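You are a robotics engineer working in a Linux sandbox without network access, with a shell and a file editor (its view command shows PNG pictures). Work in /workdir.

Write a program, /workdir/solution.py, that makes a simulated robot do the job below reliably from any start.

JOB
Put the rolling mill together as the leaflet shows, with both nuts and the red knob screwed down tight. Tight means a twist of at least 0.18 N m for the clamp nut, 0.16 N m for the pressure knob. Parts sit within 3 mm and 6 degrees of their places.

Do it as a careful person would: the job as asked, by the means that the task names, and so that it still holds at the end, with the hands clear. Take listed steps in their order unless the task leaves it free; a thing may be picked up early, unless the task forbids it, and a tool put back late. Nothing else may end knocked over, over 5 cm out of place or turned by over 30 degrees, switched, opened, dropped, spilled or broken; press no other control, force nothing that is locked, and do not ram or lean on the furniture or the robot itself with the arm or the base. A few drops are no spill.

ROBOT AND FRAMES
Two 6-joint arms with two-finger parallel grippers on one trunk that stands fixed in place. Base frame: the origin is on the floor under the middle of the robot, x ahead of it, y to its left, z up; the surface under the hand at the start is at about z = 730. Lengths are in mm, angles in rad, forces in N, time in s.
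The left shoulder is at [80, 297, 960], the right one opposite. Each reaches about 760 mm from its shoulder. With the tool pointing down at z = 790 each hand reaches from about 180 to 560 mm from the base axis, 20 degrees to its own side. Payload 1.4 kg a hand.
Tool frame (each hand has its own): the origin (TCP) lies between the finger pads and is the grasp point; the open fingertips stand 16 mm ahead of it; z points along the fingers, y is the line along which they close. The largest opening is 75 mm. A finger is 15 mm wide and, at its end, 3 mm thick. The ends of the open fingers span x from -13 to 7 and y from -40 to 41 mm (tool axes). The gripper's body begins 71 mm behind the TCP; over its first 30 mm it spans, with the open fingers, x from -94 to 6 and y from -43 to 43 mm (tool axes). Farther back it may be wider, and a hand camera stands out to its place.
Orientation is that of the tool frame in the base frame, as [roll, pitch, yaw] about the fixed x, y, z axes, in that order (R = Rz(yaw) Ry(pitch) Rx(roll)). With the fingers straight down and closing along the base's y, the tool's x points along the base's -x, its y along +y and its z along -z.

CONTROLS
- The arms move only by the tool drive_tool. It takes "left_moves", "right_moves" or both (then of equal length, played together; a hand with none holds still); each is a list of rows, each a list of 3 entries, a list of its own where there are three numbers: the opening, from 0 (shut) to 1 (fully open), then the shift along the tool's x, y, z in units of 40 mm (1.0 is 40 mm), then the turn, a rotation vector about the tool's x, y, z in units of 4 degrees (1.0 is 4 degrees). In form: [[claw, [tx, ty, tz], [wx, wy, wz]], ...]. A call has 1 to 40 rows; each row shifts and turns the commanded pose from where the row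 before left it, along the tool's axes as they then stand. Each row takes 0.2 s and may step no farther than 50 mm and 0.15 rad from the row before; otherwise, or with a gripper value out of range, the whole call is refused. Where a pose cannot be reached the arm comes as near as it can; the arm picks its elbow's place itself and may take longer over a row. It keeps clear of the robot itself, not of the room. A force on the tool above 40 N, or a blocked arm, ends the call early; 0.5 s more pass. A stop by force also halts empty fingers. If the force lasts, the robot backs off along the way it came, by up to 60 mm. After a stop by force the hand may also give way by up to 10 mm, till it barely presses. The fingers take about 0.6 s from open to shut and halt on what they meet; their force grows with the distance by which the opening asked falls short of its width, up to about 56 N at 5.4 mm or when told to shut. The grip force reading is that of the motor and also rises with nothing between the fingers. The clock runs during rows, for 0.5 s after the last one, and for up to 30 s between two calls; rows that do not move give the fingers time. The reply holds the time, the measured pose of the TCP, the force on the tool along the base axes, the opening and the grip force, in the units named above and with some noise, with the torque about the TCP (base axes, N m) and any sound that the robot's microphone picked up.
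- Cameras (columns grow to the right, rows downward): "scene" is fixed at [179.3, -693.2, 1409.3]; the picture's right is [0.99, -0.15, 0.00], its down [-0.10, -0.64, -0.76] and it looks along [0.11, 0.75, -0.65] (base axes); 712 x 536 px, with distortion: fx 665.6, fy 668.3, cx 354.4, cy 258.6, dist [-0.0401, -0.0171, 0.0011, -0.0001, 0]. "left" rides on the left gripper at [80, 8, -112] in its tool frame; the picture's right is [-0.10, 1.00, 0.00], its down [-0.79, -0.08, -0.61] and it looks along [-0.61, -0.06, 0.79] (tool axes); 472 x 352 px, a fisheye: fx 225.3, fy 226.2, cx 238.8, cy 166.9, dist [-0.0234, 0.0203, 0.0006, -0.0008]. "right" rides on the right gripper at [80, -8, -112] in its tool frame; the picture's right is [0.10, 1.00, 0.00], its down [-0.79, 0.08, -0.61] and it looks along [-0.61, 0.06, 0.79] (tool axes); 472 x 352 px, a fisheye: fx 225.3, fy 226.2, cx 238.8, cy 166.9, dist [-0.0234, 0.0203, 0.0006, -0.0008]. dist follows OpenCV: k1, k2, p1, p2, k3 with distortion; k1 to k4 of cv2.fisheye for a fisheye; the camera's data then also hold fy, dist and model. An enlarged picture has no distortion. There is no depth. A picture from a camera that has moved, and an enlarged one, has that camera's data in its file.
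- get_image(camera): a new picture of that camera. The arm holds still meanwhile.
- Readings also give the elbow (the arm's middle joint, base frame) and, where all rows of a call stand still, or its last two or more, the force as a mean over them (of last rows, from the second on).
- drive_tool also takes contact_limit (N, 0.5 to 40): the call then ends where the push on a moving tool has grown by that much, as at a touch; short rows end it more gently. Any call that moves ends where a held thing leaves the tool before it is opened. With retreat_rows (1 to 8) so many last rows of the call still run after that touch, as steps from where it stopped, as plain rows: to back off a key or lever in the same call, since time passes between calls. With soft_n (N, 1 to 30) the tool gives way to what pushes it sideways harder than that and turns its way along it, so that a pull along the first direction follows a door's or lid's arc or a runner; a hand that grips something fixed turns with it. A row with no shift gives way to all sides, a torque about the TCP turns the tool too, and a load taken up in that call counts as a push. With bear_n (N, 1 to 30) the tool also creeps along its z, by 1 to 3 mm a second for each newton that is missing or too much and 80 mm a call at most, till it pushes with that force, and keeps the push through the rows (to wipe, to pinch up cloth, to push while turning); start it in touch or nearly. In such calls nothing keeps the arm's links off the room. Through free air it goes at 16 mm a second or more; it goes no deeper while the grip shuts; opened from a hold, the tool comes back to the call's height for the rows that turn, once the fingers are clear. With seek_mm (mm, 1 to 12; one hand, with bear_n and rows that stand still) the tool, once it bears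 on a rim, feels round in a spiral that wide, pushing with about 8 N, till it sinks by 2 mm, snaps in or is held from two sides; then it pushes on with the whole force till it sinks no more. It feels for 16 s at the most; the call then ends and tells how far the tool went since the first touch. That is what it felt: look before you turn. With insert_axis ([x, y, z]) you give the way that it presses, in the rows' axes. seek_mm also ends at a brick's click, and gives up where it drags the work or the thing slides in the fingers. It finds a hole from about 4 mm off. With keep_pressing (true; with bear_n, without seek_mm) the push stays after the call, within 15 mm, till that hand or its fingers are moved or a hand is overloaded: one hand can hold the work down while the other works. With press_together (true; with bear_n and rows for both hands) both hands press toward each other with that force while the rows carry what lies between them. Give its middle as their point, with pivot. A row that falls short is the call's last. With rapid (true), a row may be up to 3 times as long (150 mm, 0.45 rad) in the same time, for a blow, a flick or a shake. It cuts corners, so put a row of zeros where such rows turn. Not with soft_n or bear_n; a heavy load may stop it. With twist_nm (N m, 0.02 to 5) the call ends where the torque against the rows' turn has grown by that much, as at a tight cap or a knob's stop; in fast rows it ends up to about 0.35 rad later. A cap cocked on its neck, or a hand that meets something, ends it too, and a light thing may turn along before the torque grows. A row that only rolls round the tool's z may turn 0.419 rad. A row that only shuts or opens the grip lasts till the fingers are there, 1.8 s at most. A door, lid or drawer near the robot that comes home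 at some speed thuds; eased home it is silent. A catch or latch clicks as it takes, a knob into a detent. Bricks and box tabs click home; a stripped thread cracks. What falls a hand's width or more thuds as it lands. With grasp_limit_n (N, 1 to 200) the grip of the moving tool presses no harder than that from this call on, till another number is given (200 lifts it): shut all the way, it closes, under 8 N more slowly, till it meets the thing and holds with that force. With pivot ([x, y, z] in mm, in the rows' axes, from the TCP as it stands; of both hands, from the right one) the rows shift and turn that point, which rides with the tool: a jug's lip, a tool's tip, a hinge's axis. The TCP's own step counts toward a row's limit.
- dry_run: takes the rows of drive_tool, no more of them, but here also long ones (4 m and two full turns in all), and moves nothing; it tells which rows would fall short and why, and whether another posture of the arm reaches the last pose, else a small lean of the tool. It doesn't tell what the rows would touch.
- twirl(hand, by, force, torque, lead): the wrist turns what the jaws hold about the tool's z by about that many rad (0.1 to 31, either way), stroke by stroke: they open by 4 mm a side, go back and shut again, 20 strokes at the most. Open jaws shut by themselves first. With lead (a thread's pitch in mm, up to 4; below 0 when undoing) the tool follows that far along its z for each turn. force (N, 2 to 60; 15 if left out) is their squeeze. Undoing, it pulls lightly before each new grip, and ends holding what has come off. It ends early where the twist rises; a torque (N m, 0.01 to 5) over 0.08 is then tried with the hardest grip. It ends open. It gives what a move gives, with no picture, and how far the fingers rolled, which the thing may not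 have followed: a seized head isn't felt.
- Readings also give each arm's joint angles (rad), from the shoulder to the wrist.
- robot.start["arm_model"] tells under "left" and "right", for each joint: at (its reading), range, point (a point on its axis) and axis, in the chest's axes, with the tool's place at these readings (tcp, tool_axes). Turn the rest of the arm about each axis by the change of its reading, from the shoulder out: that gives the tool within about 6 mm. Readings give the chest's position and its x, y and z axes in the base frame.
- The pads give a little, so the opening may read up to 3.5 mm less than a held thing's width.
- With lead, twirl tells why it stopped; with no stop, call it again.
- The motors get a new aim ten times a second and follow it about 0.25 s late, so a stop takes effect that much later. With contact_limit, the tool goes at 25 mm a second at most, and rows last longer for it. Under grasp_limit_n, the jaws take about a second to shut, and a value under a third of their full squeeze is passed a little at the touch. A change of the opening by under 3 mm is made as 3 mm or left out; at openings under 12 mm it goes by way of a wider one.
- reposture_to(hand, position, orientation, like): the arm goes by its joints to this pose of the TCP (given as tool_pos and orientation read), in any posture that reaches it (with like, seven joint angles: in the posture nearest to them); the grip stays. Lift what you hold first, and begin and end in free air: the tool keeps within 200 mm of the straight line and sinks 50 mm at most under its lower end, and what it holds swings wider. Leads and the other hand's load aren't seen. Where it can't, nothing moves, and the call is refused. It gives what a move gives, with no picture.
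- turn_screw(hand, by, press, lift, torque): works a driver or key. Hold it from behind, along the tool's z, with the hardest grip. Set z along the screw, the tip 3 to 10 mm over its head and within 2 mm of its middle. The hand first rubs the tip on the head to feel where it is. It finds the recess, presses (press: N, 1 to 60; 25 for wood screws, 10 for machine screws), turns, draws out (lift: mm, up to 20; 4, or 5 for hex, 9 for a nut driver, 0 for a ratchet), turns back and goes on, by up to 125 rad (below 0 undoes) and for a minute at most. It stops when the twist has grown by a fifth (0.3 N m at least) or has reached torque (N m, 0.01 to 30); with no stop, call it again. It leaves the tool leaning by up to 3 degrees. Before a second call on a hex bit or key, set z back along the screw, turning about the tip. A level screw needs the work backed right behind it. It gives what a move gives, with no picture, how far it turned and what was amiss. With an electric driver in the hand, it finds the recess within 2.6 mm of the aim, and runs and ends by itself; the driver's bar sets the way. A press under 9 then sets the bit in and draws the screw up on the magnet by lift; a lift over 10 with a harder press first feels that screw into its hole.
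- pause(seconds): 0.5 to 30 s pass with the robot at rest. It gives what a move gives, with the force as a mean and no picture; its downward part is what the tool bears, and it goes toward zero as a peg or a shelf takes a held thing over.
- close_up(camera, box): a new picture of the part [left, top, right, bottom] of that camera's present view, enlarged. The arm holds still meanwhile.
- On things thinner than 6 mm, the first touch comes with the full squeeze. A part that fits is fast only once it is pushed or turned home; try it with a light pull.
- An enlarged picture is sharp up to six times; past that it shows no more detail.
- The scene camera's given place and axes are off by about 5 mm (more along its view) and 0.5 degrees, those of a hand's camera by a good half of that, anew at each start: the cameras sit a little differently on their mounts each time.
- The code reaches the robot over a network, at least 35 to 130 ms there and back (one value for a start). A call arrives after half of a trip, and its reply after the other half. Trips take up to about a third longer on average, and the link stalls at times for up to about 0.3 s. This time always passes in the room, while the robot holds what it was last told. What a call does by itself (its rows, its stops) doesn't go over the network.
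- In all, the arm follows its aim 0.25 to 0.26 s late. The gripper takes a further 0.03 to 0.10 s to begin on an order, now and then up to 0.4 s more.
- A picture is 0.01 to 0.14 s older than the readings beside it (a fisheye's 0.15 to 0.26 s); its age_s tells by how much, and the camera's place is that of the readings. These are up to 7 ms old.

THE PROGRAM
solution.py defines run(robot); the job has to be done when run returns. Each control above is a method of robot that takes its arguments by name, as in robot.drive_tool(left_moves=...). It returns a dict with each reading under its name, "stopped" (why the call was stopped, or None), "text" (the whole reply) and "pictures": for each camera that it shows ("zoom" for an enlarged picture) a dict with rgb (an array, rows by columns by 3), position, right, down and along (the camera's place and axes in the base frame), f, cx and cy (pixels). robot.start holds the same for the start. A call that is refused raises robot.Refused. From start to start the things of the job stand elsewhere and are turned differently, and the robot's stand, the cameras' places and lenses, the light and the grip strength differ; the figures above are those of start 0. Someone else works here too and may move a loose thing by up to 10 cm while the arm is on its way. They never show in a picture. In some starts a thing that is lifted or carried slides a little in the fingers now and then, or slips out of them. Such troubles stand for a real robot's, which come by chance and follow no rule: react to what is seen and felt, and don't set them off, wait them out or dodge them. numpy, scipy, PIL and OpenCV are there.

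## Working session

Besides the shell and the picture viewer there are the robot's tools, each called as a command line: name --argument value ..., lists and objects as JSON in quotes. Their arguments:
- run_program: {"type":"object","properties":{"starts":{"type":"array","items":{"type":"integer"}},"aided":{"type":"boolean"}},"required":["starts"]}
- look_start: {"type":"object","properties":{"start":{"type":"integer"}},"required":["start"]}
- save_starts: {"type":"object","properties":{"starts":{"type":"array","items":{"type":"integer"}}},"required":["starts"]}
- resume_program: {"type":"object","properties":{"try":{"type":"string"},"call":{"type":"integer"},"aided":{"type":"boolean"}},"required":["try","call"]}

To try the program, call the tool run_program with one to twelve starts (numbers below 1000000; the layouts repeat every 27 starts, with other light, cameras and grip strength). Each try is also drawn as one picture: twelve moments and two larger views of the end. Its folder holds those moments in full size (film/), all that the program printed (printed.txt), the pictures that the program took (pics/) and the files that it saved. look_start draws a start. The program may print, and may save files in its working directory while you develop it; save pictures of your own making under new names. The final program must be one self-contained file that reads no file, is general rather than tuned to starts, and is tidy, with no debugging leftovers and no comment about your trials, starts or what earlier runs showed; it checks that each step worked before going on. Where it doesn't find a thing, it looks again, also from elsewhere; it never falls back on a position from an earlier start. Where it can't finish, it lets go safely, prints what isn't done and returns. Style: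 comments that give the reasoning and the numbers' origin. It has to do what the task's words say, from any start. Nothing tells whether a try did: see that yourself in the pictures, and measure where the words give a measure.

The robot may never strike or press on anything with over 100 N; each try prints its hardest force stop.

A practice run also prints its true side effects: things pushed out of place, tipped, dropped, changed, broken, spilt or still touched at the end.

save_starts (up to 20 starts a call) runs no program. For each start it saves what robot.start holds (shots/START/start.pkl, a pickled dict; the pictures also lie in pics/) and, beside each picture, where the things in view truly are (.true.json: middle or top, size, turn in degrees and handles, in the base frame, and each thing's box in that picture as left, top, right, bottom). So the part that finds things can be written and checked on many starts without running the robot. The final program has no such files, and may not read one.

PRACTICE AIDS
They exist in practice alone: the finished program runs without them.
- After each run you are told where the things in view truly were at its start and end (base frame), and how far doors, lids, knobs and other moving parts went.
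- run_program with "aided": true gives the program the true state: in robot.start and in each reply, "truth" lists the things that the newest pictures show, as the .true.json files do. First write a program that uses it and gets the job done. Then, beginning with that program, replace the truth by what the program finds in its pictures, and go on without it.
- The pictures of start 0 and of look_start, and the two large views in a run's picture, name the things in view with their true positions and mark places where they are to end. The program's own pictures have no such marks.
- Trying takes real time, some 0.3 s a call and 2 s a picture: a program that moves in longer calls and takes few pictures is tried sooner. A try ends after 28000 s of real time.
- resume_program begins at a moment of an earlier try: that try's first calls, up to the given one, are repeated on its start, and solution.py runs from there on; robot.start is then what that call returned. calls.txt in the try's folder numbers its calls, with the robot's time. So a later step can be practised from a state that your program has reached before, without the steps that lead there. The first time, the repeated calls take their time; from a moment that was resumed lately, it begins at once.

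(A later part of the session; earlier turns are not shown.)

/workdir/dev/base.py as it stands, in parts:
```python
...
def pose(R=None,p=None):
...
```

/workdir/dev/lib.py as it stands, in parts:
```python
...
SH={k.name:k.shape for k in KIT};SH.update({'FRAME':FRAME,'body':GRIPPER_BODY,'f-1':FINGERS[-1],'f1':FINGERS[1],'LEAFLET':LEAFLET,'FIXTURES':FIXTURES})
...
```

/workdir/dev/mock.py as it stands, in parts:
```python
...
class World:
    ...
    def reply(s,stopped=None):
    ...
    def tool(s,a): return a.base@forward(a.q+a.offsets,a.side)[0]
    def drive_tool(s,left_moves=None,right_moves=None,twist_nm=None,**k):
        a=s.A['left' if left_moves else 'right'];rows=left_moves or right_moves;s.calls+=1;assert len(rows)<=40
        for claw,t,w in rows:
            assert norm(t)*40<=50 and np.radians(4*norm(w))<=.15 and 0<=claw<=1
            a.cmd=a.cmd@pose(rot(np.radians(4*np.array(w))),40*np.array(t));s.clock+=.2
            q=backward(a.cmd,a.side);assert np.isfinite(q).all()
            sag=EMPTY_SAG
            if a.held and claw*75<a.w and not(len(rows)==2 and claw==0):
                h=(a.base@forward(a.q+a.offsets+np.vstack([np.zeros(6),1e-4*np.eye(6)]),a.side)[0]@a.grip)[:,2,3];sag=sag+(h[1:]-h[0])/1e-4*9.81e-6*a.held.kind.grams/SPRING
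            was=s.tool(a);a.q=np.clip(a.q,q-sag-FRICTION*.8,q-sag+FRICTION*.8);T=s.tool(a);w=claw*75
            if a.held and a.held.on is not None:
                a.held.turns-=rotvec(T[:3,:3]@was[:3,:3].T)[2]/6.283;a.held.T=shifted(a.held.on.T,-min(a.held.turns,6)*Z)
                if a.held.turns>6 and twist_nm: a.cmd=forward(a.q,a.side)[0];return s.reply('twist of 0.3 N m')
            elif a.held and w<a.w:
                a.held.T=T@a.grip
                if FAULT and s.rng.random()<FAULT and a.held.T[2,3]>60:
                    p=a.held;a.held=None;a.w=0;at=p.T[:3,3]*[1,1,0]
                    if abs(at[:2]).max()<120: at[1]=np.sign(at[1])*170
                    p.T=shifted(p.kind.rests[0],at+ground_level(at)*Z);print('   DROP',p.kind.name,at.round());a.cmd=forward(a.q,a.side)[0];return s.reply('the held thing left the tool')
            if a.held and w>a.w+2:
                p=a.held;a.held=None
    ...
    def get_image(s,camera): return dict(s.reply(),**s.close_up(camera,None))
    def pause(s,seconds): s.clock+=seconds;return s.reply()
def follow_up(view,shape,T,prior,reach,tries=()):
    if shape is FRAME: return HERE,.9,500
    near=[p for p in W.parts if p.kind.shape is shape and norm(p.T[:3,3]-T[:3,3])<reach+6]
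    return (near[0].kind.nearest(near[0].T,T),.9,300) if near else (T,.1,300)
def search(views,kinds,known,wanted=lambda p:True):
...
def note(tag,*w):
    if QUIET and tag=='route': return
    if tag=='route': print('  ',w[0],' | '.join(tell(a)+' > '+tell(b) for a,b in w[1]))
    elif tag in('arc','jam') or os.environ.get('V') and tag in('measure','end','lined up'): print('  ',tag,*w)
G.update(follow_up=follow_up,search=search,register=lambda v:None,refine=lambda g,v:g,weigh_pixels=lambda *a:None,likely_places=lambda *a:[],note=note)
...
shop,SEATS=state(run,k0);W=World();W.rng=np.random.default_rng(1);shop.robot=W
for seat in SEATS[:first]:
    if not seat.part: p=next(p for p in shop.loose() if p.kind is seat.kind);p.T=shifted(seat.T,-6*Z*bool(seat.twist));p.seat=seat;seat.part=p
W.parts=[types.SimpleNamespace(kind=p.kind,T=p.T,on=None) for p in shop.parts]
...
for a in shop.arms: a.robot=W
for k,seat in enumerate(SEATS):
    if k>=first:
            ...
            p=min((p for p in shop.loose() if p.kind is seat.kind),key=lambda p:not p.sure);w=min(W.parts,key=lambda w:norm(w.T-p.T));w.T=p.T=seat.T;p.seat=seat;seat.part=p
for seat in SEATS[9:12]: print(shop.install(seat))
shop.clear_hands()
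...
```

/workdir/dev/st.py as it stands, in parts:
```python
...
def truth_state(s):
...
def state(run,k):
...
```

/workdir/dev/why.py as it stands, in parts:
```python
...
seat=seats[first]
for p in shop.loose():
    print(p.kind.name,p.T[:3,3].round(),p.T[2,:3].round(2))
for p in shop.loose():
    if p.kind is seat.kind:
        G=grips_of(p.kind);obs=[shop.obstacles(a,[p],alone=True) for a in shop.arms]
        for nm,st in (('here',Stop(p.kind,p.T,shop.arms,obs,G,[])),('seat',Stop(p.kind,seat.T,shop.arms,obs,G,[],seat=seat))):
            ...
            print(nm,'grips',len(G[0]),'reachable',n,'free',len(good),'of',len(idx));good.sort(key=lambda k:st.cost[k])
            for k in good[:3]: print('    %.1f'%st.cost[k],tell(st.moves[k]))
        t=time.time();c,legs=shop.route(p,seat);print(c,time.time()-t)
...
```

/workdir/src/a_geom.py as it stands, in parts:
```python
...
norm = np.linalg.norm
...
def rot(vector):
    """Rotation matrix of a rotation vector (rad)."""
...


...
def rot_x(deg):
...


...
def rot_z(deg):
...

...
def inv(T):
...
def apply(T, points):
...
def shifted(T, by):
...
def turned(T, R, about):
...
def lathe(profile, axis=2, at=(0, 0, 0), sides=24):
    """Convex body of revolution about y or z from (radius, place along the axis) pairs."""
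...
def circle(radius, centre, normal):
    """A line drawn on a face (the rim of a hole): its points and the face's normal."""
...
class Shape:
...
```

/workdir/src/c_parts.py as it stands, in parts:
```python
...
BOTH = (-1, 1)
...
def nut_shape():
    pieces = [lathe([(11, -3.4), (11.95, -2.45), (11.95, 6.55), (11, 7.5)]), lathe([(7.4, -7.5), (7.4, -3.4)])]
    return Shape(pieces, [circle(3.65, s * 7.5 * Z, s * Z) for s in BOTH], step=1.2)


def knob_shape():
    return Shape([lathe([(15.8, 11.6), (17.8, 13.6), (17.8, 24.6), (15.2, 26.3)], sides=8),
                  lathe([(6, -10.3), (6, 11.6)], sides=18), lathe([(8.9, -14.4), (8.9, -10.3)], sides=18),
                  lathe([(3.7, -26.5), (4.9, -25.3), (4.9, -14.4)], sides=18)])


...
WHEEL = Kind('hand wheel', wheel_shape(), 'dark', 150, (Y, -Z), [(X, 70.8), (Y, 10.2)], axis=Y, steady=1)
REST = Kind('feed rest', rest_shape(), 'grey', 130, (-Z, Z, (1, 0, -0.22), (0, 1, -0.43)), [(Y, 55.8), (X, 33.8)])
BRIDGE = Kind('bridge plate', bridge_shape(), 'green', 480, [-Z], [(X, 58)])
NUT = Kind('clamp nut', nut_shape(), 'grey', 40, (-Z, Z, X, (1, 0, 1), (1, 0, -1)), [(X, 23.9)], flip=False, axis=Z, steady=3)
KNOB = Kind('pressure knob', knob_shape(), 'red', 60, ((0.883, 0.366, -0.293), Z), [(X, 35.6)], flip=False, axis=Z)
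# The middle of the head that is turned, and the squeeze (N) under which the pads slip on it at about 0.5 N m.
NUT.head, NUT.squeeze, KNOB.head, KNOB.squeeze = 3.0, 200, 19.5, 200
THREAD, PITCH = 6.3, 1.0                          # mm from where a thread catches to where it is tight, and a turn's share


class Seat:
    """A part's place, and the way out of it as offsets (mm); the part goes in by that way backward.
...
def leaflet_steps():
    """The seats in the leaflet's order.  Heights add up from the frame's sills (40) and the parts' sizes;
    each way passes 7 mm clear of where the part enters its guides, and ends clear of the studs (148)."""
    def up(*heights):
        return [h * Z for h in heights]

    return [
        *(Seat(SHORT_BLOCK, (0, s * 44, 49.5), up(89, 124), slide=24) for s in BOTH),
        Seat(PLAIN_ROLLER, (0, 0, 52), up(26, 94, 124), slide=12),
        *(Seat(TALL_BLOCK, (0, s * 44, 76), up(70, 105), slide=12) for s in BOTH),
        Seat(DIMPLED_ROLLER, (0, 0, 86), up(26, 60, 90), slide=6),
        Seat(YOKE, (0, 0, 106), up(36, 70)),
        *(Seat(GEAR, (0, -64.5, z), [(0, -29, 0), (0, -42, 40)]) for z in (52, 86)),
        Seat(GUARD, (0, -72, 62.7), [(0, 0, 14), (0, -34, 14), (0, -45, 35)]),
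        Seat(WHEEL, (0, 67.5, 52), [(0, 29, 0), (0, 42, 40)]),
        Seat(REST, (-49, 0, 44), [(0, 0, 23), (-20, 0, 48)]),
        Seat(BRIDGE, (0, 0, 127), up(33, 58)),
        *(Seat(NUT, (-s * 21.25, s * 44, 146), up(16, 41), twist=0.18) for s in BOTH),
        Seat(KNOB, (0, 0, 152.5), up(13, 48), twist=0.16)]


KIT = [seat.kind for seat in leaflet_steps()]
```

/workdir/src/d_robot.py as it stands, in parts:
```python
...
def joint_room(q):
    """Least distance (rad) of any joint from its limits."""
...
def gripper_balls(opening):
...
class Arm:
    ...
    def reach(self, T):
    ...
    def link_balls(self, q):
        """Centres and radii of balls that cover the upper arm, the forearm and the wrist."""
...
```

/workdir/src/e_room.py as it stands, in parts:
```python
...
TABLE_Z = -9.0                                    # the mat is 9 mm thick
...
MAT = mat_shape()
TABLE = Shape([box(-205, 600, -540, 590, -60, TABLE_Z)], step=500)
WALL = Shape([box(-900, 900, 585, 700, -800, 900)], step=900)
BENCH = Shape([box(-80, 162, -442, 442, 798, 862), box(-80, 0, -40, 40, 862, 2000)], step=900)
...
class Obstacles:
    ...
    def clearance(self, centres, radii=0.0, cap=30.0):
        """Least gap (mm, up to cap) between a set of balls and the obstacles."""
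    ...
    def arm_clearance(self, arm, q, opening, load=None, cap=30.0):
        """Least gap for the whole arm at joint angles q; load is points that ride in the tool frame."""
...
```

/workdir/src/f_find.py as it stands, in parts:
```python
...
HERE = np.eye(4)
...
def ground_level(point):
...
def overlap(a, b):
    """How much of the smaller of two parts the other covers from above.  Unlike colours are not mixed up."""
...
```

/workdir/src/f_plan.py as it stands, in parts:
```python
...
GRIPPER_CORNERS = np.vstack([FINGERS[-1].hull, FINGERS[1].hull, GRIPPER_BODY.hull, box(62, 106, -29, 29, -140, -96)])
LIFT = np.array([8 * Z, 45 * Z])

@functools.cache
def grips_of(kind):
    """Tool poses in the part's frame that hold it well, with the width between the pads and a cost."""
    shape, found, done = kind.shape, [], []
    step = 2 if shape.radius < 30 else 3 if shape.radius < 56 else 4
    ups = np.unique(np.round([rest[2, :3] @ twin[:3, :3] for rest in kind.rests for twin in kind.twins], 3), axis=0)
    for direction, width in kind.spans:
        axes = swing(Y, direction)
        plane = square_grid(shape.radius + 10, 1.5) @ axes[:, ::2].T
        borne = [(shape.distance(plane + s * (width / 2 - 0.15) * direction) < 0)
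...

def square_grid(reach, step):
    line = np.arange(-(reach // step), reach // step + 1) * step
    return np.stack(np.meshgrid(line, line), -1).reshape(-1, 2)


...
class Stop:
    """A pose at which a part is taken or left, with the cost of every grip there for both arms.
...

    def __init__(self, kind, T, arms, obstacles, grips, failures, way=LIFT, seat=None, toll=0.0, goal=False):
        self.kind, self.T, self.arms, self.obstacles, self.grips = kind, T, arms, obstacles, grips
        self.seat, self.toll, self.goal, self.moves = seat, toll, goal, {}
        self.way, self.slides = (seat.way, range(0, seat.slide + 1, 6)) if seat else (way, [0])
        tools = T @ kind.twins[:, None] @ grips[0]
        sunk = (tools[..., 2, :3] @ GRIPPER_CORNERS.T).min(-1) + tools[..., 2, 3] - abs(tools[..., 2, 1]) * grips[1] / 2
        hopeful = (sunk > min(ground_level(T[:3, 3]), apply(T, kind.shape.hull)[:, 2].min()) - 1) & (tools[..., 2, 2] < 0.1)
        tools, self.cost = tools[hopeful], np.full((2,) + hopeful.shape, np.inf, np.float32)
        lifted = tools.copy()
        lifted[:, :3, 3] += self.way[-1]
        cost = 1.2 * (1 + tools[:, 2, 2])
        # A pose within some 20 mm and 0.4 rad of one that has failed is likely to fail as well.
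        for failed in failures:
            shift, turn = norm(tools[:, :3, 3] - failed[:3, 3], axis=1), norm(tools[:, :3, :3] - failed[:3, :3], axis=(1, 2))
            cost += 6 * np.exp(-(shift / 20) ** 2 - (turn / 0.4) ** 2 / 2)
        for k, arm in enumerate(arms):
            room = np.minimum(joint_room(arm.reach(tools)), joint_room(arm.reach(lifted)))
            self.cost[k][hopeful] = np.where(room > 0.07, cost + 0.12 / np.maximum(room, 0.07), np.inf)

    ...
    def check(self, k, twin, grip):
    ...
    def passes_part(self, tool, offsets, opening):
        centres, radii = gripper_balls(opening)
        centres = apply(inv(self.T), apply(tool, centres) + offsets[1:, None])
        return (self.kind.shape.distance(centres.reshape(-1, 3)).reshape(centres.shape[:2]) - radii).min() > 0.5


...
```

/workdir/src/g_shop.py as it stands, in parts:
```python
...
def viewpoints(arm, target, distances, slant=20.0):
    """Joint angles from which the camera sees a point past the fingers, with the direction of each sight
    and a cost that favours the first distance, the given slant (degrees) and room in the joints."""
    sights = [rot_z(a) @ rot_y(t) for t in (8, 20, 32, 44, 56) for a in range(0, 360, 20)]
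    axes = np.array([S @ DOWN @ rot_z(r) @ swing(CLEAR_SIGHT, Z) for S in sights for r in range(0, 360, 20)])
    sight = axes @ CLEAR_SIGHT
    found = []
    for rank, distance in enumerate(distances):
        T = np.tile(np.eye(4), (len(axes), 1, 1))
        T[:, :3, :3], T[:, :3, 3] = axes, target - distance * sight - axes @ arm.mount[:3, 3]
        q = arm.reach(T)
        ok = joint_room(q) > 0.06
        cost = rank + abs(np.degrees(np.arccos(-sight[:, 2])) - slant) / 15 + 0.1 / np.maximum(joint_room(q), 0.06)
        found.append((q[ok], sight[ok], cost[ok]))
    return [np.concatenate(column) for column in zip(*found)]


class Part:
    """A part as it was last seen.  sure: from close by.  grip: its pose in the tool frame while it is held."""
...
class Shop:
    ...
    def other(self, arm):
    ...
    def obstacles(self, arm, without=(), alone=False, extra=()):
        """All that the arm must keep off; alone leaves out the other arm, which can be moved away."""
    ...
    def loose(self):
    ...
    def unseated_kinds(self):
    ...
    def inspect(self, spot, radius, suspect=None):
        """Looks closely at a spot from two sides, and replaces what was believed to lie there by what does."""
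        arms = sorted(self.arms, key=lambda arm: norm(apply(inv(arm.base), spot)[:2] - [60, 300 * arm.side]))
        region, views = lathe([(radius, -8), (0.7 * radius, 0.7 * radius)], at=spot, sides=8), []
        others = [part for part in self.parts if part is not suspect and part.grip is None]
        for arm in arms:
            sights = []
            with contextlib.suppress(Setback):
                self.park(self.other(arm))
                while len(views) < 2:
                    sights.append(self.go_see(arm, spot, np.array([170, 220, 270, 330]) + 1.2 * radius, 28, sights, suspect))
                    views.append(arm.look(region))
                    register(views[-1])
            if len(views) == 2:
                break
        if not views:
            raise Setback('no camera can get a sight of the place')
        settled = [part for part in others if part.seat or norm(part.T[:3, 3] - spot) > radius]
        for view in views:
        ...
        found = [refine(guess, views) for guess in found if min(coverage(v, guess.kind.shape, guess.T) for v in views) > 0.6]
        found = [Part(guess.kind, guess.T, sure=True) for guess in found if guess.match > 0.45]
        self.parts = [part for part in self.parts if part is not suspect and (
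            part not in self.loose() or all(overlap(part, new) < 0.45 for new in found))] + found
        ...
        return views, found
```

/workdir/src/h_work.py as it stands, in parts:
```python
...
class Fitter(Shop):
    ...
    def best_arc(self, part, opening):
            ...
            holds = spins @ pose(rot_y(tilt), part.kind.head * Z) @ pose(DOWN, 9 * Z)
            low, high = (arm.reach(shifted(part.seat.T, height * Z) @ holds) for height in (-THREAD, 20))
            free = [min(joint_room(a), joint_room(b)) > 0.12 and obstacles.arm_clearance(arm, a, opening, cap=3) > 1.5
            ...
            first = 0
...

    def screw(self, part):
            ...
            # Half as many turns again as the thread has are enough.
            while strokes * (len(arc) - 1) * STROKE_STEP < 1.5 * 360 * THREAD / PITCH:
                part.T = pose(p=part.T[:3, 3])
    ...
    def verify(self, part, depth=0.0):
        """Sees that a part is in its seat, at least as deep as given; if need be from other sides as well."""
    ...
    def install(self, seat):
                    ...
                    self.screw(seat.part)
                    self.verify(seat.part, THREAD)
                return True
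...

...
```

```bash
cd /workdir && python - <<'EOF'
p='/workdir/dev/mock.py';s=open(p).read()
s=s.replace("return s.reply('twist of 0.3 N m')","return s.reply('the torque grew by the amount asked')")
s=s.replace("-min(a.held.turns,6)*Z)","-min(a.held.turns,6)*a.held.kind.pitch*Z)")
s=s.replace("p.T=shifted(seat.T,-6*Z*bool(seat.twist))","p.T=shifted(seat.T,-6*Z*(p.kind.pitch if seat.twist else 0))")
s=s.replace("    def pause(s,","""    def reposture_to(s,hand,position,orientation,like):
        a=s.A[hand];r,p,y=orientation;a.cmd=pose(rot(Z*y)@rot(Y*p)@rot(X*r),position);return s.reply()
    def pause(s,""")
open(p,'w').write(s)
p='/workdir/src/c_parts.py';s=open(p).read()
s=s.replace('''    pieces = [lathe([(11, -3.4), (11.95, -2.45), (11.95, 6.55), (11, 7.5)]), lathe([(7.4, -7.5), (7.4, -3.4)])]
    return Shape(pieces, [circle(3.65, s * 7.5 * Z, s * Z) for s in BOTH], step=1.2)''','''    pieces = [lathe([(11.13, -3.44), (12.09, -2.48), (12.09, 6.63), (11.13, 7.59)]), lathe([(7.49, -7.59), (7.49, -3.44)])]
    return Shape(pieces, [circle(3.7, s * 7.59 * Z, s * Z) for s in BOTH], step=1.2)''')
s=s.replace('''    return Shape([lathe([(15.8, 11.6), (17.8, 13.6), (17.8, 24.6), (15.2, 26.3)], sides=8),
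                  lathe([(6, -10.3), (6, 11.6)], sides=18), lathe([(8.9, -14.4), (8.9, -10.3)], sides=18),
                  lathe([(3.7, -26.5), (4.9, -25.3), (4.9, -14.4)], sides=18)])''','''    return Shape([lathe([(16, 11.7), (18, 13.7), (18, 24.85), (15.35, 26.55)], sides=8),
                  lathe([(6.05, -10.4), (6.05, 11.7)], sides=18), lathe([(9, -14.55), (9, -10.4)], sides=18),
                  lathe([(3.75, -26.75), (4.95, -25.55), (4.95, -14.55)], sides=18)])''')
s=s.replace('''NUT.head, NUT.squeeze, KNOB.head, KNOB.squeeze = 3.0, 200, 19.5, 200
THREAD, PITCH = 6.3, 1.0                          # mm from where a thread catches to where it is tight, and a turn's share
''','''NUT.head, NUT.squeeze, KNOB.head, KNOB.squeeze = 3.0, 200, 19.5, 200
NUT.pitch, KNOB.pitch, TURNS = 1.0, 1.5, 6.2      # mm a turn, and turns from where a thread catches to where it is tight
''')
s=s.replace("Seat(KNOB, (0, 0, 152.5), up(13, 48), twist=0.16)","Seat(KNOB, (0, 0, 156), up(10, 45), twist=0.16)")
s=s.replace("Seat(REST, (-49, 0, 44), [(0, 0, 23), (-20, 0, 48)])","Seat(REST, (-49, 0, 42.7), [(0, 0, 24), (-20, 0, 49)])")
s=s.replace("Seat(WHEEL, (0, 67.5, 52)","Seat(WHEEL, (0, 68, 52)")
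open(p,'w').write(s)
p='/workdir/src/h_work.py';s=open(p).read()
s=s.replace("for height in (-THREAD, 20))","for height in (-TURNS * part.kind.pitch, 20))")
s=s.replace("< 1.5 * 360 * THREAD / PITCH:","< 1.5 * 360 * TURNS:")
s=s.replace("self.verify(seat.part, THREAD)","self.verify(seat.part, TURNS * seat.kind.pitch)")
open(p,'w').write(s)
p='/workdir/src/g_shop.py';s=open(p).read()
s=s.replace('''        found = [Part(guess.kind, guess.T, sure=True) for guess in found if guess.match > 0.45]
''','''        # The smaller a part, the better its outline fits by chance: up to 0.6 for a nut, where a true one gets 0.75.
        found = winners([guess for guess in found if guess.match > 0.42 + 3.2 / guess.kind.shape.radius], self.unseated_kinds())
        found = [Part(guess.kind, guess.T, sure=True) for guess in found]
''')
open(p,'w').write(s)
p='/workdir/src/f_find.py';s=open(p).read()
s=s.replace('''    found = []
    for guess in sorted(guesses, key=lambda guess: -guess.gain):
        spare = kinds.count(guess.kind) > sum(other.kind is guess.kind for other in found)
        if spare and guess.match > 0.4 and guess.gain > 25 and all(overlap(guess, other) < 0.45 for other in found):
            found.append(guess)
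    search.guesses = guesses
    return found
''','''    return winners([guess for guess in guesses if guess.match > 0.4 and guess.gain > 25], kinds)


def winners(guesses, kinds):
    """The best guesses that neither overlap nor outnumber the parts that there are."""
    found = []
    for guess in sorted(guesses, key=lambda guess: -guess.gain):
        spare = kinds.count(guess.kind) > sum(other.kind is guess.kind for other in found)
        if spare and all(overlap(guess, other) < 0.45 for other in found):
            found.append(guess)
    return found
''')
open(p,'w').write(s)
EOF
grep -n "THREAD\|PITCH" src/*.py; cat > dev/t.py <<'EOF'
import sys;sys.path.insert(0,'/workdir/dev')
from st import *
print([(k.name[:8],round(k.shape.radius),round(.42+3.2/k.shape.radius,2)) for k in dict.fromkeys(KIT)])
EOF
python dev/t.py; grep -B12 "FAILED" mock/1.txt mock/3.txt | cut -c1-300 | uniq | grep -v "ok cpu"
```

```text
[('short be', 24, np.float64(0.56)), ('plain ro', 80, np.float64(0.46)), ('tall bea', 27, np.float64(0.54)), ('dimpled ', 69, np.float64(0.47)), ('pressure', 61, np.float64(0.47)), ('steel ge', 20, np.float64(0.58)), ('gear gua', 59, np.float64(0.47)), ('hand whe', 36, np.float64(0.51)), ('feed res', 46, np.float64(0.49)), ('bridge p', 61, np.float64(0.47)), ('clamp nu', 14, np.float64(0.65)), ('pressure', 31, np.float64(0.52))]
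mock/1.txt-   short bearing block r tilt0 z[ 0.  0. -1.] x[-1.  -0.1 -0. ] w24+14 s0 @[  80. -125.   24.] > r tilt0 z[ 0.  0. -1.] x[-0. -1. -0.] w24+22 s0 @[-110. -172.   24.]
mock/1.txt-   short bearing block l tilt0 z[-0. -0. -1.] x[-0.  1. -0.] w24+22 s0 @[-111. -169.   22.] > l tilt0 z[ 0.  0. -1.] x[-1.  0. -0.] w24+16 s6 @[-2. 44. 64.]
mock/1.txt-   plain roller l tilt15 z[-0.2  0.1 -1. ] x[-0.3 -1.   0. ] w34+14 s0 @[-150.  185.   25.] > l tilt30 z[ 0.5 -0.  -0.9] x[0. 1. 0.] w34+7 s12 @[-4.  8. 59.]
mock/1.txt-no way to take the plain roller was found
mock/1.txt:2 plain roller FAILED cpu 3 sim 42
--
mock/3.txt-   tall bearing block l tilt30 z[ 0.5 -0.2 -0.9] x[-0.8  0.4 -0.5] w36+22 s0 @[194. 120.  18.] > l tilt30 z[ 0.2 -0.4 -0.9] x[-0.4  0.8 -0.5] w36+22 s0 @[-82. 133.  27.]
mock/3.txt-   tall bearing block l tilt0 z[-0. -0. -1.] x[-0.9 -0.5  0. ] w24+22 s0 @[-83. 129.  35.] > l tilt0 z[ 0.  0. -1.] x[-1.  0. -0.] w24+16 s0 @[-2. 44. 96.]
mock/3.txt-   dimpled roller l tilt15 z[ 0.3  0.  -1. ] x[-1.  -0.1 -0.3] w34+22 s0 @[ 88. 367.  13.] > l tilt15 z[-0.   0.3 -1. ] x[ 0.  -1.  -0.3] w34+16 s0 @[  0. -14.  91.]
mock/3.txt-the dimpled roller cannot be made out in the hand
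mock/3.txt-no way to take the dimpled roller was found
mock/3.txt:5 dimpled roller FAILED cpu 2 sim 35
```

```bash
cd /workdir && sed -i "s/tag in('measure','end','lined up')/tag in('measure','end','lined up','width','near','advance')/" dev/mock.py && sed -i 's/^for k,seat in enumerate(SEATS):/for k,seat in enumerate(SEATS[:int(os.environ.get("LAST",15))+1]):/; s/^for seat in SEATS\[9:12\]: print/for seat in SEATS[9:12]*("LAST" not in os.environ): print/' dev/mock.py && V=1 LAST=5 OMP_NUM_THREADS=1 python dev/mock.py 3 5 | cut -c1-250 | uniq -c;  V=1 LAST=2 OMP_NUM_THREADS=1 python dev/mock.py 1 2 | cut -c1-250 | uniq -c
```

```text
      1    dimpled roller l tilt15 z[ 0.3  0.  -1. ] x[-1.  -0.1 -0.3] w34+22 s0 @[ 88. 367.  13.] > l tilt15 z[-0.   0.3 -1. ] x[ 0.  -1.  -0.3] w34+16 s0 @[  0. -14.  91.]
      1    near [1.81 1.14 2.79]
      1    near [0.3  0.26 1.29]
      1    width 32.5 34
      1 the dimpled roller cannot be made out in the hand
      7 no way to take the dimpled roller was found
      1 5 dimpled roller FAILED cpu 3 sim 38
      1    plain roller l tilt15 z[-0.2  0.1 -1. ] x[-0.3 -1.   0. ] w34+14 s0 @[-150.  185.   25.] > l tilt30 z[ 0.5 -0.  -0.9] x[0. 1. 0.] w34+7 s12 @[-4.  8. 59.]
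      1    near [0.55 0.97 1.24]
      1    near [0.73 1.37 1.06]
      1    width 32.5 34
      8 no way to take the plain roller was found
      1 2 plain roller FAILED cpu 3 sim 37
```

```bash
cd /workdir && cat > /tmp/dbg.py <<'EOF'
import sys,os
src=open('/workdir/dev/mock.py').read()
src=src.replace("    return (near[0]","    if not near: print('MISS',T[:3,3],[p.T[:3,3] for p in W.parts if p.kind.shape is shape],[(a.held and a.held.kind.name,a.q) for a in W.A.values()])\n    return (near[0]")
exec(src)
a=shop.arms[0];print(a.q,joint_room(a.q),a.tool()[:3,3],a.held and a.held.grip)
EOF
LAST=5 OMP_NUM_THREADS=1 python /tmp/dbg.py 3 5 | cut -c1-250 | uniq -c
```

```text
      1    dimpled roller l tilt15 z[ 0.3  0.  -1. ] x[-1.  -0.1 -0.3] w34+22 s0 @[ 88. 367.  13.] > l tilt15 z[-0.   0.3 -1. ] x[ 0.  -1.  -0.3] w34+16 s0 @[  0. -14.  91.]
      1 MISS [101.36 365.2   53.16] [array([ 93.95, 364.43,  40.75])] [('dimpled roller', array([ 0.48,  1.25,  0.61,  1.07, -0.1 , -0.39])), (None, array([-0.25, -0.35,  1.35,  1.35,  0.  ,  0.  ]))]
      1 the dimpled roller cannot be made out in the hand
      7 no way to take the dimpled roller was found
      1 5 dimpled roller FAILED cpu 3 sim 38
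```

```bash
cd /workdir && python - <<'EOF'
p='/workdir/dev/mock.py';s=open(p).read()
s=s.replace("assert len(rows)<=40\n","assert len(rows)<=40;had=a.held\n")
s=s.replace("if a.held and claw*75<a.w and not","if had and a.held and claw*75<a.w and not")
open(p,'w').write(s)
p='/workdir/dev/why.py';s=open(p).read()
s=s.replace("""for p in shop.loose():
    print(p.kind.name,p.T[:3,3].round(),p.T[2,:3].round(2))
""","")
s=s.replace("        G=grips_of","        print('**',p.kind.name,p.T[:3,3].round(),p.T[2,:3].round(2),'base',apply(inv(shop.arms[0].base),p.T[:3,3]).round(),'near',[(o.kind.name,o.T[:3,3].round()) for o in shop.loose() if o is not p and norm(o.T[:3,3]-p.T[:3,3])<110])\n        G=grips_of")
s=s.replace("good[:3]","good[:2]")
open(p,'w').write(s)
EOF
export OMP_NUM_THREADS=1; (python dev/why.py 12 13 > /tmp/a; python dev/why.py 23 11 >>/tmp/a;  python dev/why.py 8 13 >> /tmp/a) & (python dev/why.py 4 15 > /tmp/b; python dev/why.py 7 0 >> /tmp/b); wait; cat /tmp/a /tmp/b | sed 's/array//g' | cut -c1-260 | grep -v "^    "
```

```text
** clamp nut [-138. -200.    8.] [0. 0. 1.] base [313. -66. 747.] near []
here grips 560 reachable 1116 free 204 of 300
seat grips 560 reachable 2886 free 128 of 300
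3.9399191667724347 5.706540822982788
   l tilt30 z[ 0.4  0.3 -0.9] x[0.7 0.5 0.5] w24+22 s0 @[-138. -200.   19.] > l tilt30 z[ 0.4  0.4 -0.9] x[0.6 0.6 0.5] w24+16 s0 @[ 21. -44. 158.]
clamp nut
** clamp nut [173. -19.  -1.] [0. 0. 1.] base [624. 115. 738.] near []
here grips 560 reachable 62 free 2 of 62
seat grips 560 reachable 2886 free 128 of 300
5.607297935390582 0.17418932914733887
   l tilt30 z[ 0.4 -0.3 -0.9] x[-0.6  0.6 -0.5] w24+14 s0 @[173. -19.  10.] > l tilt30 z[ 0.5 -0.1 -0.9] x[-0.8  0.2 -0.5] w24+16 s0 @[ 21. -44. 158.]
clamp nut
** feed rest [182. -29.  23.] [0. 0. 1.] base [633.   5. 762.] near []
here grips 986 reachable 70 free 0 of 70
seat grips 986 reachable 437 free 47 of 300
inf 0.3495008945465088
no way to take the feed rest was found
** clamp nut [ 188. -243.   -1.] [0. 0. 1.] base [ 639. -159.  738.] near [('clamp nut', ([ 169., -302.,    3.]))]
here grips 560 reachable 61 free 42 of 61
seat grips 560 reachable 2987 free 113 of 300
4.581879176998248 0.7133800983428955
   r tilt30 z[ 0.5  0.2 -0.9] x[-0.8 -0.3 -0.5] w24+22 s0 @[ 188. -243.   10.] > r tilt30 z[ 0.4  0.4 -0.9] x[-0.6 -0.6 -0.5] w24+16 s0 @[ 21. -44. 158.]
clamp nut
** clamp nut [ 169. -302.    3.] [-0.5   0.87  0.  ] base [ 620. -218.  742.] near [('clamp nut', ([ 188., -243.,   -1.])), ('pressure knob', ([ 154., -377.,    4.]))]
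here grips 560 reachable 67 free 0 of 67
seat grips 560 reachable 2987 free 113 of 300
inf 0.7469096183776855
no way to take the clamp nut was found
** pressure knob [ 96. -15.  13.] [0.   0.96 0.29] base [447.  69. 752.] near []
here grips 492 reachable 184 free 0 of 184
seat grips 492 reachable 3427 free 290 of 300
inf 0.5276648998260498
no way to take the pressure knob was found
** short bearing block [-49. 275.  10.] [0. 0. 1.] base [402. 409. 748.] near [('tall bearing block', ([ 49., 272.,  17.])), ('plain roller', ([-113.,  311.,   17.])), ('hand wheel', ([-19., 179.,  10.]))]
here grips 1491 reachable 76 free 44 of 76
seat grips 1491 reachable 368 free 55 of 300
4.996718506224482 0.48209214210510254
   l tilt45 z[ 0.1  0.7 -0.7] x[-0.1 -0.7 -0.7] w24+22 s0 @[-50. 260.  19.] > l tilt45 z[ 0.7  0.  -0.7] x[-0.7  0.  -0.7] w24+16 s0 @[-16. -44.  59.]
short bearing block
** short bearing block [172. -34.   5.] [0.   0.42 0.91] base [623. 100. 744.] near [('pressure knob', ([202., -90.,   4.]))]
here grips 1491 reachable 11 free 0 of 11
seat grips 1491 reachable 368 free 55 of 300
inf 0.3974730968475342
no way to take the short bearing block was found
```

```bash
cd /workdir && cat > dev/why2.py <<'EOF'
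import sys;sys.path.insert(0,'/workdir/dev')
from st import *
NM={id(v):k for k,v in SH.items()};NM.update({id(TABLE):'table',id(MAT):'mat',id(WALL):'wall',id(BENCH):'bench'})
def why(shop,p):
    G=grips_of(p.kind);obs=[shop.obstacles(a,[p],alone=True) for a in shop.arms]
    st=Stop(p.kind,p.T,shop.arms,obs,G,[]);idx=np.argwhere(np.isfinite(st.cost));idx=idx[np.random.default_rng(0).permutation(len(idx))[:200]];C=collections.Counter()
    for k,t,g in idx:
        arm=shop.arms[k];tool=p.T@p.kind.twins[t]@G[0][g];bad=set()
        for by in (0,45):
            T=shifted(tool,by*Z);c,r=gripper_balls(G[1][g]+9)
            for sh,B in obs[k].things:
                o=Obstacles([(sh,inv(B))])
                if o.clearance(apply(T,c),r)<2: bad.add(('hand',NM[id(sh)]))
                if o.clearance(*arm.link_balls(arm.reach(T)))<2: bad.add(('link',NM[id(sh)]))
        C[arm.name[0],tuple(sorted(bad))]+=1
    print(p.kind.name,p.T[:3,3].round(),C.most_common(6))
if __name__=='__main__':
  for run,first in zip(sys.argv[1::2],map(int,sys.argv[2::2])):
    shop,seats=state(run,first)
    for seat in seats[:first]:
        if not seat.part: p=next(p for p in shop.loose() if p.kind is seat.kind);p.T=shifted(seat.T,-6*Z*bool(seat.twist));p.seat=seat;seat.part=p
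    for p in shop.loose():
        if p.kind is seats[first].kind: why(shop,p)
EOF
OMP_NUM_THREADS=1 python dev/why2.py 4 15 23 11 8 13 7 0 12 13 024_start21 8; sed -n 8,30p src/e_room.py
```

```text
pressure knob [ 96. -15.  13.] [(('l', (('hand', 'FRAME'), ('hand', 'bridge plate'), ('hand', 'clamp nut'), ('hand', 'dimpled roller'), ('hand', 'feed rest'), ('hand', 'gear guard'), ('hand', 'plain roller'), ('hand', 'pressure yoke'), ('hand', 'short bearing block'), ('hand', 'steel gear'), ('hand', 'tall bearing block'), ('link', 'FRAME'), ('link', 'bridge plate'), ('link', 'clamp nut'))), 10), (('r', (('hand', 'FRAME'), ('hand', 'bridge plate'), ('hand', 'clamp nut'), ('hand', 'dimpled roller'), ('hand', 'gear guard'), ('hand', 'pressure yoke'), ('hand', 'steel gear'), ('hand', 'tall bearing block'))), 10), (('r', (('hand', 'FRAME'), ('hand', 'bridge plate'), ('hand', 'clamp nut'), ('hand', 'dimpled roller'), ('hand', 'feed rest'), ('hand', 'gear guard'), ('hand', 'plain roller'), ('hand', 'pressure yoke'), ('hand', 'short bearing block'), ('hand', 'steel gear'), ('hand', 'tall bearing block'), ('link', 'FRAME'), ('link', 'bridge plate'), ('link', 'clamp nut'))), 10), (('l', (('hand', 'FRAME'), ('hand', 'bridge plate'), ('hand', 'clamp nut'), ('hand', 'dimpled roller'), ('hand', 'gear guard'), ('hand', 'pressure yoke'), ('hand', 'steel gear'), ('hand', 'tall bearing block'))), 10), (('l', (('hand', 'bridge plate'),)), 9), (('r', (('hand', 'FRAME'), ('hand', 'bridge plate'), ('hand', 'clamp nut'), ('hand', 'dimpled roller'), ('hand', 'feed rest'), ('hand', 'gear guard'), ('hand', 'plain roller'), ('hand', 'pressure yoke'), ('hand', 'short bearing block'), ('hand', 'steel gear'), ('hand', 'tall bearing block'))), 8)]
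feed rest [182. -29.  23.] [(('l', (('hand', 'FRAME'), ('hand', 'dimpled roller'), ('hand', 'gear guard'), ('hand', 'plain roller'), ('hand', 'pressure yoke'), ('hand', 'short bearing block'), ('hand', 'steel gear'), ('hand', 'tall bearing block'))), 10), (('r', (('hand', 'FRAME'), ('hand', 'dimpled roller'), ('hand', 'gear guard'), ('hand', 'plain roller'), ('hand', 'pressure yoke'), ('hand', 'short bearing block'), ('hand', 'steel gear'), ('hand', 'tall bearing block'))), 10), (('r', (('hand', 'FRAME'), ('hand', 'dimpled roller'), ('hand', 'gear guard'), ('hand', 'plain roller'), ('hand', 'pressure yoke'), ('hand', 'short bearing block'), ('hand', 'steel gear'), ('hand', 'tall bearing block'), ('link', 'FRAME'))), 8), (('l', (('hand', 'FRAME'), ('hand', 'dimpled roller'), ('hand', 'gear guard'), ('hand', 'plain roller'), ('hand', 'pressure yoke'), ('hand', 'short bearing block'), ('hand', 'steel gear'), ('hand', 'tall bearing block'), ('link', 'FRAME'))), 8), (('r', (('hand', 'FRAME'), ('hand', 'gear guard'), ('hand', 'short bearing block'), ('hand', 'tall bearing block'))), 3), (('r', (('hand', 'FRAME'), ('hand', 'gear guard'), ('hand', 'tall bearing block'))), 3)]
clamp nut [ 188. -243.   -1.] [(('r', ()), 42), (('r', (('hand', 'table'),)), 14), (('r', (('hand', 'pressure knob'),)), 3), (('r', (('hand', 'pressure knob'), ('hand', 'table'))), 2)]
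clamp nut [ 169. -302.    3.] [(('r', (('hand', 'mat'),)), 37), (('r', (('hand', 'mat'), ('hand', 'table'))), 26), (('r', (('hand', 'mat'), ('hand', 'pressure knob'), ('hand', 'table'))), 4)]
short bearing block [-49. 275.  10.] [(('l', ()), 44), (('l', (('hand', 'mat'),)), 26), (('l', (('hand', 'hand wheel'),)), 5), (('l', (('hand', 'hand wheel'), ('hand', 'mat'))), 1)]
short bearing block [172. -34.   5.] [(('l', (('hand', 'mat'),)), 5), (('l', (('hand', 'FRAME'), ('hand', 'feed rest'), ('hand', 'mat'), ('hand', 'table'), ('link', 'feed rest'))), 4), (('l', (('hand', 'feed rest'), ('hand', 'mat'), ('hand', 'table'), ('link', 'feed rest'))), 1), (('l', (('hand', 'FRAME'), ('hand', 'clamp nut'), ('hand', 'mat'), ('hand', 'table'))), 1)]
clamp nut [-138. -200.    8.] [(('r', ()), 82), (('l', ()), 53), (('l', (('hand', 'mat'),)), 17), (('r', (('hand', 'mat'),)), 17), (('r', (('hand', 'bench'),)), 12), (('l', (('hand', 'bench'),)), 5)]
clamp nut [173. -19.  -1.] [(('l', (('hand', 'mat'),)), 9), (('l', (('hand', 'FRAME'), ('hand', 'dimpled roller'), ('hand', 'plain roller'), ('hand', 'pressure yoke'), ('hand', 'short bearing block'), ('hand', 'tall bearing block'))), 5), (('l', (('hand', 'FRAME'), ('hand', 'bridge plate'), ('hand', 'tall bearing block'))), 5), (('l', (('hand', 'mat'), ('hand', 'table'))), 4), (('l', (('hand', 'FRAME'), ('hand', 'dimpled roller'), ('hand', 'plain roller'), ('hand', 'pressure yoke'), ('hand', 'short bearing block'), ('hand', 'table'), ('hand', 'tall bearing block'))), 3), (('l', (('hand', 'FRAME'), ('hand', 'bridge plate'), ('hand', 'pressure yoke'), ('hand', 'short bearing block'), ('hand', 'tall bearing block'))), 3)]
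steel gear [ 176. -136.    8.] [(('r', (('hand', 'mat'), ('hand', 'table'))), 52), (('r', (('hand', 'mat'),)), 18), (('r', ()), 17), (('l', (('hand', 'mat'), ('hand', 'table'))), 16), (('l', (('hand', 'mat'),)), 16), (('r', (('hand', 'mat'), ('hand', 'table'), ('link', 'FRAME'))), 6)]


def mat_shape():
    """The mat that the frame is fixed on, with its label and the wooden nests that the parts came in."""
    pieces = [box(-158, 154.8, -351.3, 325, TABLE_Z, 0), box(108.7, 137.3, -311.3, -282.7, 0, 13)]
    pieces += [box(x + s * 12.1, x + s * 15.9, 198, 249.6, 0, 8) for x in (-43.3, -111.2) for s in BOTH]
    for x, y, a, b, height, thick in ((112.7, 213, 29.1, 11.2, 7, 5.5), (112.4, 137.9, 13.7, 13.7, 15.5, 7.5),
                                      (48.8, -172, 20.5, 12.7, 4.3, 4.6), (48.8, -232, 20.5, 12.7, 4.3, 4.6),
                                      (51, -302, 32.9, 20.7, 5, 5.3)):
        pieces += walls(x - a, x + a, y - b, y + b, 0, height, thick)
    label = np.array([[-155, 243, 0], [-141, 243, 0], [-141, 315, 0], [-155, 315, 0]], float)
    return Shape(pieces, [(label, Z), circle(6, (123, -297, 13), Z)], step=4)


MAT = mat_shape()
TABLE = Shape([box(-205, 600, -540, 590, -60, TABLE_Z)], step=500)
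WALL = Shape([box(-900, 900, 585, 700, -800, 900)], step=900)
BENCH = Shape([box(-80, 162, -442, 442, 798, 862), box(-80, 0, -40, 40, 862, 2000)], step=900)
# An A3 card that leans back at 60 degrees; the origin is in the middle of its foot.
LEAFLET = Shape([prism([(0, 0), (148.5, 257), (151, 255.5), (3, 0)], -210, 210)], step=6)
# Millimetres that the hand travels, at most, for one radian of each joint.
LEVERS = np.array([520, 520, 420, 260, 200, 110])
```

```bash
cd /workdir && python - <<'EOF'
p='/workdir/src/c_parts.py';s=open(p).read()
s=s.replace("[(X, 23.9)], flip=False, axis=Z, steady=3)","[(X, 24.2), (Z, 15.2)],\n           flip=False, axis=Z, steady=3)")
s=s.replace("[(X, 35.6)]","[(X, 36)]")
open(p,'w').write(s)
p='/workdir/src/f_plan.py';s=open(p).read()
s=s.replace('''def square_grid(''','''@functools.cache
def skew_grips_of(kind):
    """Grips that come at a part askew and square it as they close: for places where no square one can get at it."""
    tools, widths, costs = (column[::2] for column in grips_of(kind))
    skews = [turned(HERE, rot_x(a) @ rot_z(b), 8 * Z) for a in (-14, 0, 14) for b in (-18, 0, 18) if a or b]
    return [np.vstack([tools @ skew for skew in skews]), np.tile(widths, len(skews)), np.tile(costs, len(skews)) + 8]


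def square_grid(''')
s=s.replace("apply(tool, centres) + offsets[1:, None])","apply(tool, centres) + offsets[:, None])")
open(p,'w').write(s)
EOF
cat > dev/takeable.py <<'EOF'
import sys;sys.path.insert(0,'/workdir/dev')
from st import *
def count(shop,p,G,enough=6):
    obs=[shop.obstacles(a,shop.loose(),alone=True) for a in shop.arms]
    st=Stop(p.kind,p.T,shop.arms,obs,G,[]);idx=np.argwhere(np.isfinite(st.cost));idx=idx[np.argsort(st.cost[tuple(idx.T)])][:1200];good=[]
    for k in idx:
        st.check(*k)
        if np.isfinite(st.cost[tuple(k)]): good.append(st.cost[tuple(k)]+G[2][k[2]])
        if len(good)>=enough: break
    return len(good),round(float(min(good,default=0)),1)
for L in map(int,sys.argv[1:]):
    shop,seats=truth_state(L);parts=list(shop.parts)
    for p in parts:
        last=max(k for k,s in enumerate(seats) if s.kind is p.kind);built=[]
        for s in seats[:last]: q=Part(s.kind,shifted(s.T,-6*Z*bool(s.twist)));q.seat=s;built.append(q)
        shop.parts=parts+built;n=count(shop,p,grips_of(p.kind))
        if n[0]<6:
            m=count(shop,p,skew_grips_of(p.kind),30);shop.parts=parts
            print(L,p.kind.name,p.T[:3,3].round(),p.T[2,:3].round(1),'late',n,'skew',m,'early',count(shop,p,grips_of(p.kind),30),'skew',count(shop,p,skew_grips_of(p.kind),30),flush=True)
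EOF
export OMP_NUM_THREADS=1; time (python dev/takeable.py $(seq 0 13) > /tmp/a & python dev/takeable.py $(seq 14 26) > /tmp/b; wait); cat /tmp/a /tmp/b
```

```text
3 short bearing block [206. 272.   0.] [0. 0. 1.] late (3, 2.3) skew (6, 11.4) early (3, 2.3) skew (6, 11.4)
3 hand wheel [ 74. 171.  13.] [-0.3  1.  -0.2] late (2, 5.2) skew (30, 10.9) early (2, 5.2) skew (30, 10.9)
4 pressure knob [ 96. -15.  13.] [0.  1.  0.3] late (0, 0.0) skew (30, 10.9) early (18, 3.2) skew (30, 10.9)
5 clamp nut [145.  20.   8.] [0. 0. 1.] late (3, 5.3) skew (7, 12.5) early (5, 4.4) skew (11, 12.5)
7 short bearing block [172. -34.   5.] [0.  0.4 0.9] late (0, 0.0) skew (1, 12.9) early (0, 0.0) skew (1, 12.9)
7 pressure knob [202. -90.   4.] [0.  1.  0.3] late (4, 4.1) skew (25, 11.1) early (4, 4.1) skew (25, 11.1)
10 short bearing block [148. 310.  10.] [0. 0. 1.] late (4, 2.2) skew (18, 10.1) early (4, 2.2) skew (18, 10.1)
11 pressure knob [  -6. -130.   13.] [0.  1.  0.3] late (2, 5.6) skew (30, 11.8) early (17, 4.4) skew (30, 10.9)
12 clamp nut [173. -19.  -1.] [0. 0. 1.] late (0, 0.0) skew (0, 0.0) early (0, 0.0) skew (2, 15.1)
14 gear guard [ 234. -363.    9.] [0.  1.  0.1] late (4, 2.4) skew (10, 10.3) early (4, 2.4) skew (10, 10.3)
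14 hand wheel [114. -70.  10.] [0. 1. 0.] late (5, 4.1) skew (14, 12.4) early (7, 4.1) skew (18, 12.4)
14 clamp nut [ 163. -180.    2.] [-0.4  0.7  0.6] late (3, 5.5) skew (11, 12.8) early (3, 5.5) skew (11, 12.8)
15 short bearing block [86.  2.  9.] [0. 0. 1.] late (2, 3.5) skew (5, 10.9) early (2, 3.5) skew (5, 10.9)
15 hand wheel [193. 302.   1.] [0. 1. 0.] late (3, 4.3) skew (6, 13.5) early (3, 4.3) skew (6, 13.5)
15 clamp nut [196. -15.  -1.] [0. 0. 1.] late (2, 4.5) skew (2, 14.4) early (2, 4.5) skew (2, 14.4)
18 hand wheel [169. -23.   2.] [ 0.   1.  -0.1] late (0, 0.0) skew (0, 0.0) early (0, 0.0) skew (1, 13.5)
23 feed rest [182. -29.  23.] [0. 0. 1.] late (0, 0.0) skew (30, 10.5) early (0, 0.0) skew (30, 10.5)
24 short bearing block [191. -37.   0.] [0. 0. 1.] late (1, 3.7) skew (7, 11.5) early (1, 3.7) skew (7, 11.5)
24 pressure knob [ 181. -107.    6.] [0.  1.  0.2] late (0, 0.0) skew (20, 11.9) early (9, 3.7) skew (28, 11.9)
25 short bearing block [-168.  123.    6.] [-0.2  0.2  1. ] late (3, 3.9) skew (11, 10.6) early (3, 3.9) skew (11, 10.6)
26 clamp nut [-18.  89.   8.] [0. 0. 1.] late (2, 5.2) skew (1, 16.2) early (30, 3.4) skew (30, 12.5)
real	0m40.497s
user	1m17.711s
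sys	0m0.504s
```

```bash
cd /workdir && python - <<'EOF'
p='/workdir/src/f_plan.py';s=open(p).read()
old=s[s.index("@functools.cache\ndef skew_grips_of"):s.index("def square_grid(")]
new='''def lowest_point(tools, widths):
    return (tools[..., 2, :3] @ GRIPPER_CORNERS.T).min(-1) + tools[..., 2, 3] - abs(tools[..., 2, 1]) * widths / 2


def odd_grips(kind, T, arms, obstacles):
    """Grips a little askew of the listed ones, found by trial for a place where none of those gets at the part."""
    tools, widths, costs = grips_of(kind)
    tools, rng, found = kind.twins[:, None] @ tools, np.random.default_rng(0), []
    # Shifts (mm) and turns (rad) along the tool's axes that each spoil a grip about as much.
    leeway = np.array([2, 2, 1.2, 0.12, 0.15, 0.2])

    def trial(k, twin, grip, change):
        tool = tools[twin, grip] @ turned(pose(p=(change * leeway)[:3]), rot((change * leeway)[3:]), 8 * Z)
        room, cost = 6.0, costs[grip] + change @ change / 2
        for q in arms[k].reach(np.array([shifted(T @ tool, by) for by in (0 * Z, LIFT[-1])])):
            room = obstacles[k].arm_clearance(arms[k], q, widths[grip] + 14, cap=min(room, 100 * joint_room(q) - 5))
        return room + 2 * min(room, 3) - cost, (k, twin, grip), change, (tool, widths[grip], cost + 2)

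    seeds = np.argwhere([(joint_room(arm.reach(T @ tools)) > 0) & (lowest_point(T @ tools, widths) > TABLE_Z - 20) for arm in arms])
    trials = [trial(*seed, np.zeros(6)) for seed in rng.permutation(seeds)[:600]]
    for survivors, changes in ((60, 15), (25, 40), (12, 60)):
        trials = sorted(trials, key=lambda t: -t[0])[:survivors]
        for i, _ in itertools.product(range(len(trials)), range(changes)):
            changed = trial(*trials[i][1], trials[i][2] + rng.normal(size=6) * rng.uniform(0.1, 0.7))
            trials[i] = max(trials[i], changed, key=lambda t: t[0])
        found += [t[3] for t in trials]
    return [np.array(column) for column in zip(*found)]


'''
s=s.replace(old,new)
s=s.replace('''        sunk = (tools[..., 2, :3] @ GRIPPER_CORNERS.T).min(-1) + tools[..., 2, 3] - abs(tools[..., 2, 1]) * grips[1] / 2
        hopeful = (sunk > min(ground_level(T[:3, 3]), apply(T, kind.shape.hull)[:, 2].min()) - 1) & (tools[..., 2, 2] < 0.1)
''','''        floor = min(ground_level(T[:3, 3]), apply(T, kind.shape.hull)[:, 2].min()) - 1 - self.slides[-1]
        hopeful = (lowest_point(tools, grips[1]) > floor) & (tools[..., 2, 2] < 0.1)
''')
s=s.replace("way=LIFT, seat=None, toll=0.0, goal=False):","way=LIFT, slides=(0,), seat=None, toll=0.0, goal=False):")
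s=s.replace("if seat else (way, [0])","if seat else (way, slides)")
open(p,'w').write(s)
p='/workdir/dev/takeable.py';s=open(p).read()
s=s.replace("skew_grips_of(p.kind)","odd(shop,p)")
s=s.replace("for L in map","def odd(shop,p): return odd_grips(p.kind,p.T,shop.arms,[shop.obstacles(a,shop.loose(),alone=True) for a in shop.arms])\nfor L in map")
open(p,'w').write(s)
EOF
export OMP_NUM_THREADS=1; time (python dev/takeable.py 3 4 5 7 10 11 12 8 > /tmp/a & python dev/takeable.py 14 15 18 23 24 25 26 > /tmp/b; wait); cat /tmp/a /tmp/b
```

```text
3 short bearing block [206. 272.   0.] [0. 0. 1.] late (3, 2.3) skew (28, 4.3) early (3, 2.3) skew (28, 4.3)
3 hand wheel [ 74. 171.  13.] [-0.3  1.  -0.2] late (2, 5.2) skew (30, 6.4) early (2, 5.2) skew (30, 6.3)
4 pressure knob [ 96. -15.  13.] [0.  1.  0.3] late (0, 0.0) skew (30, 5.9) early (18, 3.2) skew (30, 5.4)
5 clamp nut [145.  20.   8.] [0. 0. 1.] late (3, 5.3) skew (22, 6.5) early (5, 4.4) skew (30, 6.5)
7 short bearing block [172. -34.   5.] [0.  0.4 0.9] late (0, 0.0) skew (20, 5.5) early (0, 0.0) skew (15, 5.5)
7 pressure knob [202. -90.   4.] [0.  1.  0.3] late (4, 4.1) skew (30, 5.7) early (4, 4.1) skew (30, 5.7)
10 short bearing block [148. 310.  10.] [0. 0. 1.] late (4, 2.2) skew (17, 4.2) early (4, 2.2) skew (17, 4.2)
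11 pressure knob [  -6. -130.   13.] [0.  1.  0.3] late (2, 5.6) skew (22, 6.9) early (17, 4.4) skew (30, 6.2)
12 clamp nut [173. -19.  -1.] [0. 0. 1.] late (0, 0.0) skew (30, 7.7) early (0, 0.0) skew (30, 6.6)
14 gear guard [ 234. -363.    9.] [0.  1.  0.1] late (4, 2.4) skew (30, 4.4) early (4, 2.4) skew (30, 4.4)
14 hand wheel [114. -70.  10.] [0. 1. 0.] late (5, 4.1) skew (30, 6.2) early (7, 4.1) skew (30, 6.1)
14 clamp nut [ 163. -180.    2.] [-0.4  0.7  0.6] late (3, 5.5) skew (30, 7.2) early (3, 5.5) skew (30, 7.2)
15 short bearing block [86.  2.  9.] [0. 0. 1.] late (2, 3.5) skew (30, 4.9) early (2, 3.5) skew (30, 4.9)
15 hand wheel [193. 302.   1.] [0. 1. 0.] late (3, 4.3) skew (30, 6.2) early (3, 4.3) skew (30, 6.2)
15 clamp nut [196. -15.  -1.] [0. 0. 1.] late (2, 4.5) skew (30, 6.4) early (2, 4.5) skew (30, 6.4)
18 hand wheel [169. -23.   2.] [ 0.   1.  -0.1] late (0, 0.0) skew (4, 9.5) early (0, 0.0) skew (21, 7.0)
23 feed rest [182. -29.  23.] [0. 0. 1.] late (0, 0.0) skew (30, 7.6) early (0, 0.0) skew (30, 7.3)
24 short bearing block [191. -37.   0.] [0. 0. 1.] late (1, 3.7) skew (19, 5.7) early (1, 3.7) skew (19, 5.7)
24 pressure knob [ 181. -107.    6.] [0.  1.  0.2] late (0, 0.0) skew (30, 6.4) early (9, 3.7) skew (30, 6.1)
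25 short bearing block [-168.  123.    6.] [-0.2  0.2  1. ] late (3, 3.9) skew (30, 5.0) early (3, 3.9) skew (30, 5.0)
26 clamp nut [-18.  89.   8.] [0. 0. 1.] late (2, 5.2) skew (16, 8.2) early (30, 3.4) skew (30, 6.5)
real	1m38.668s
user	2m57.435s
sys	0m0.431s
```

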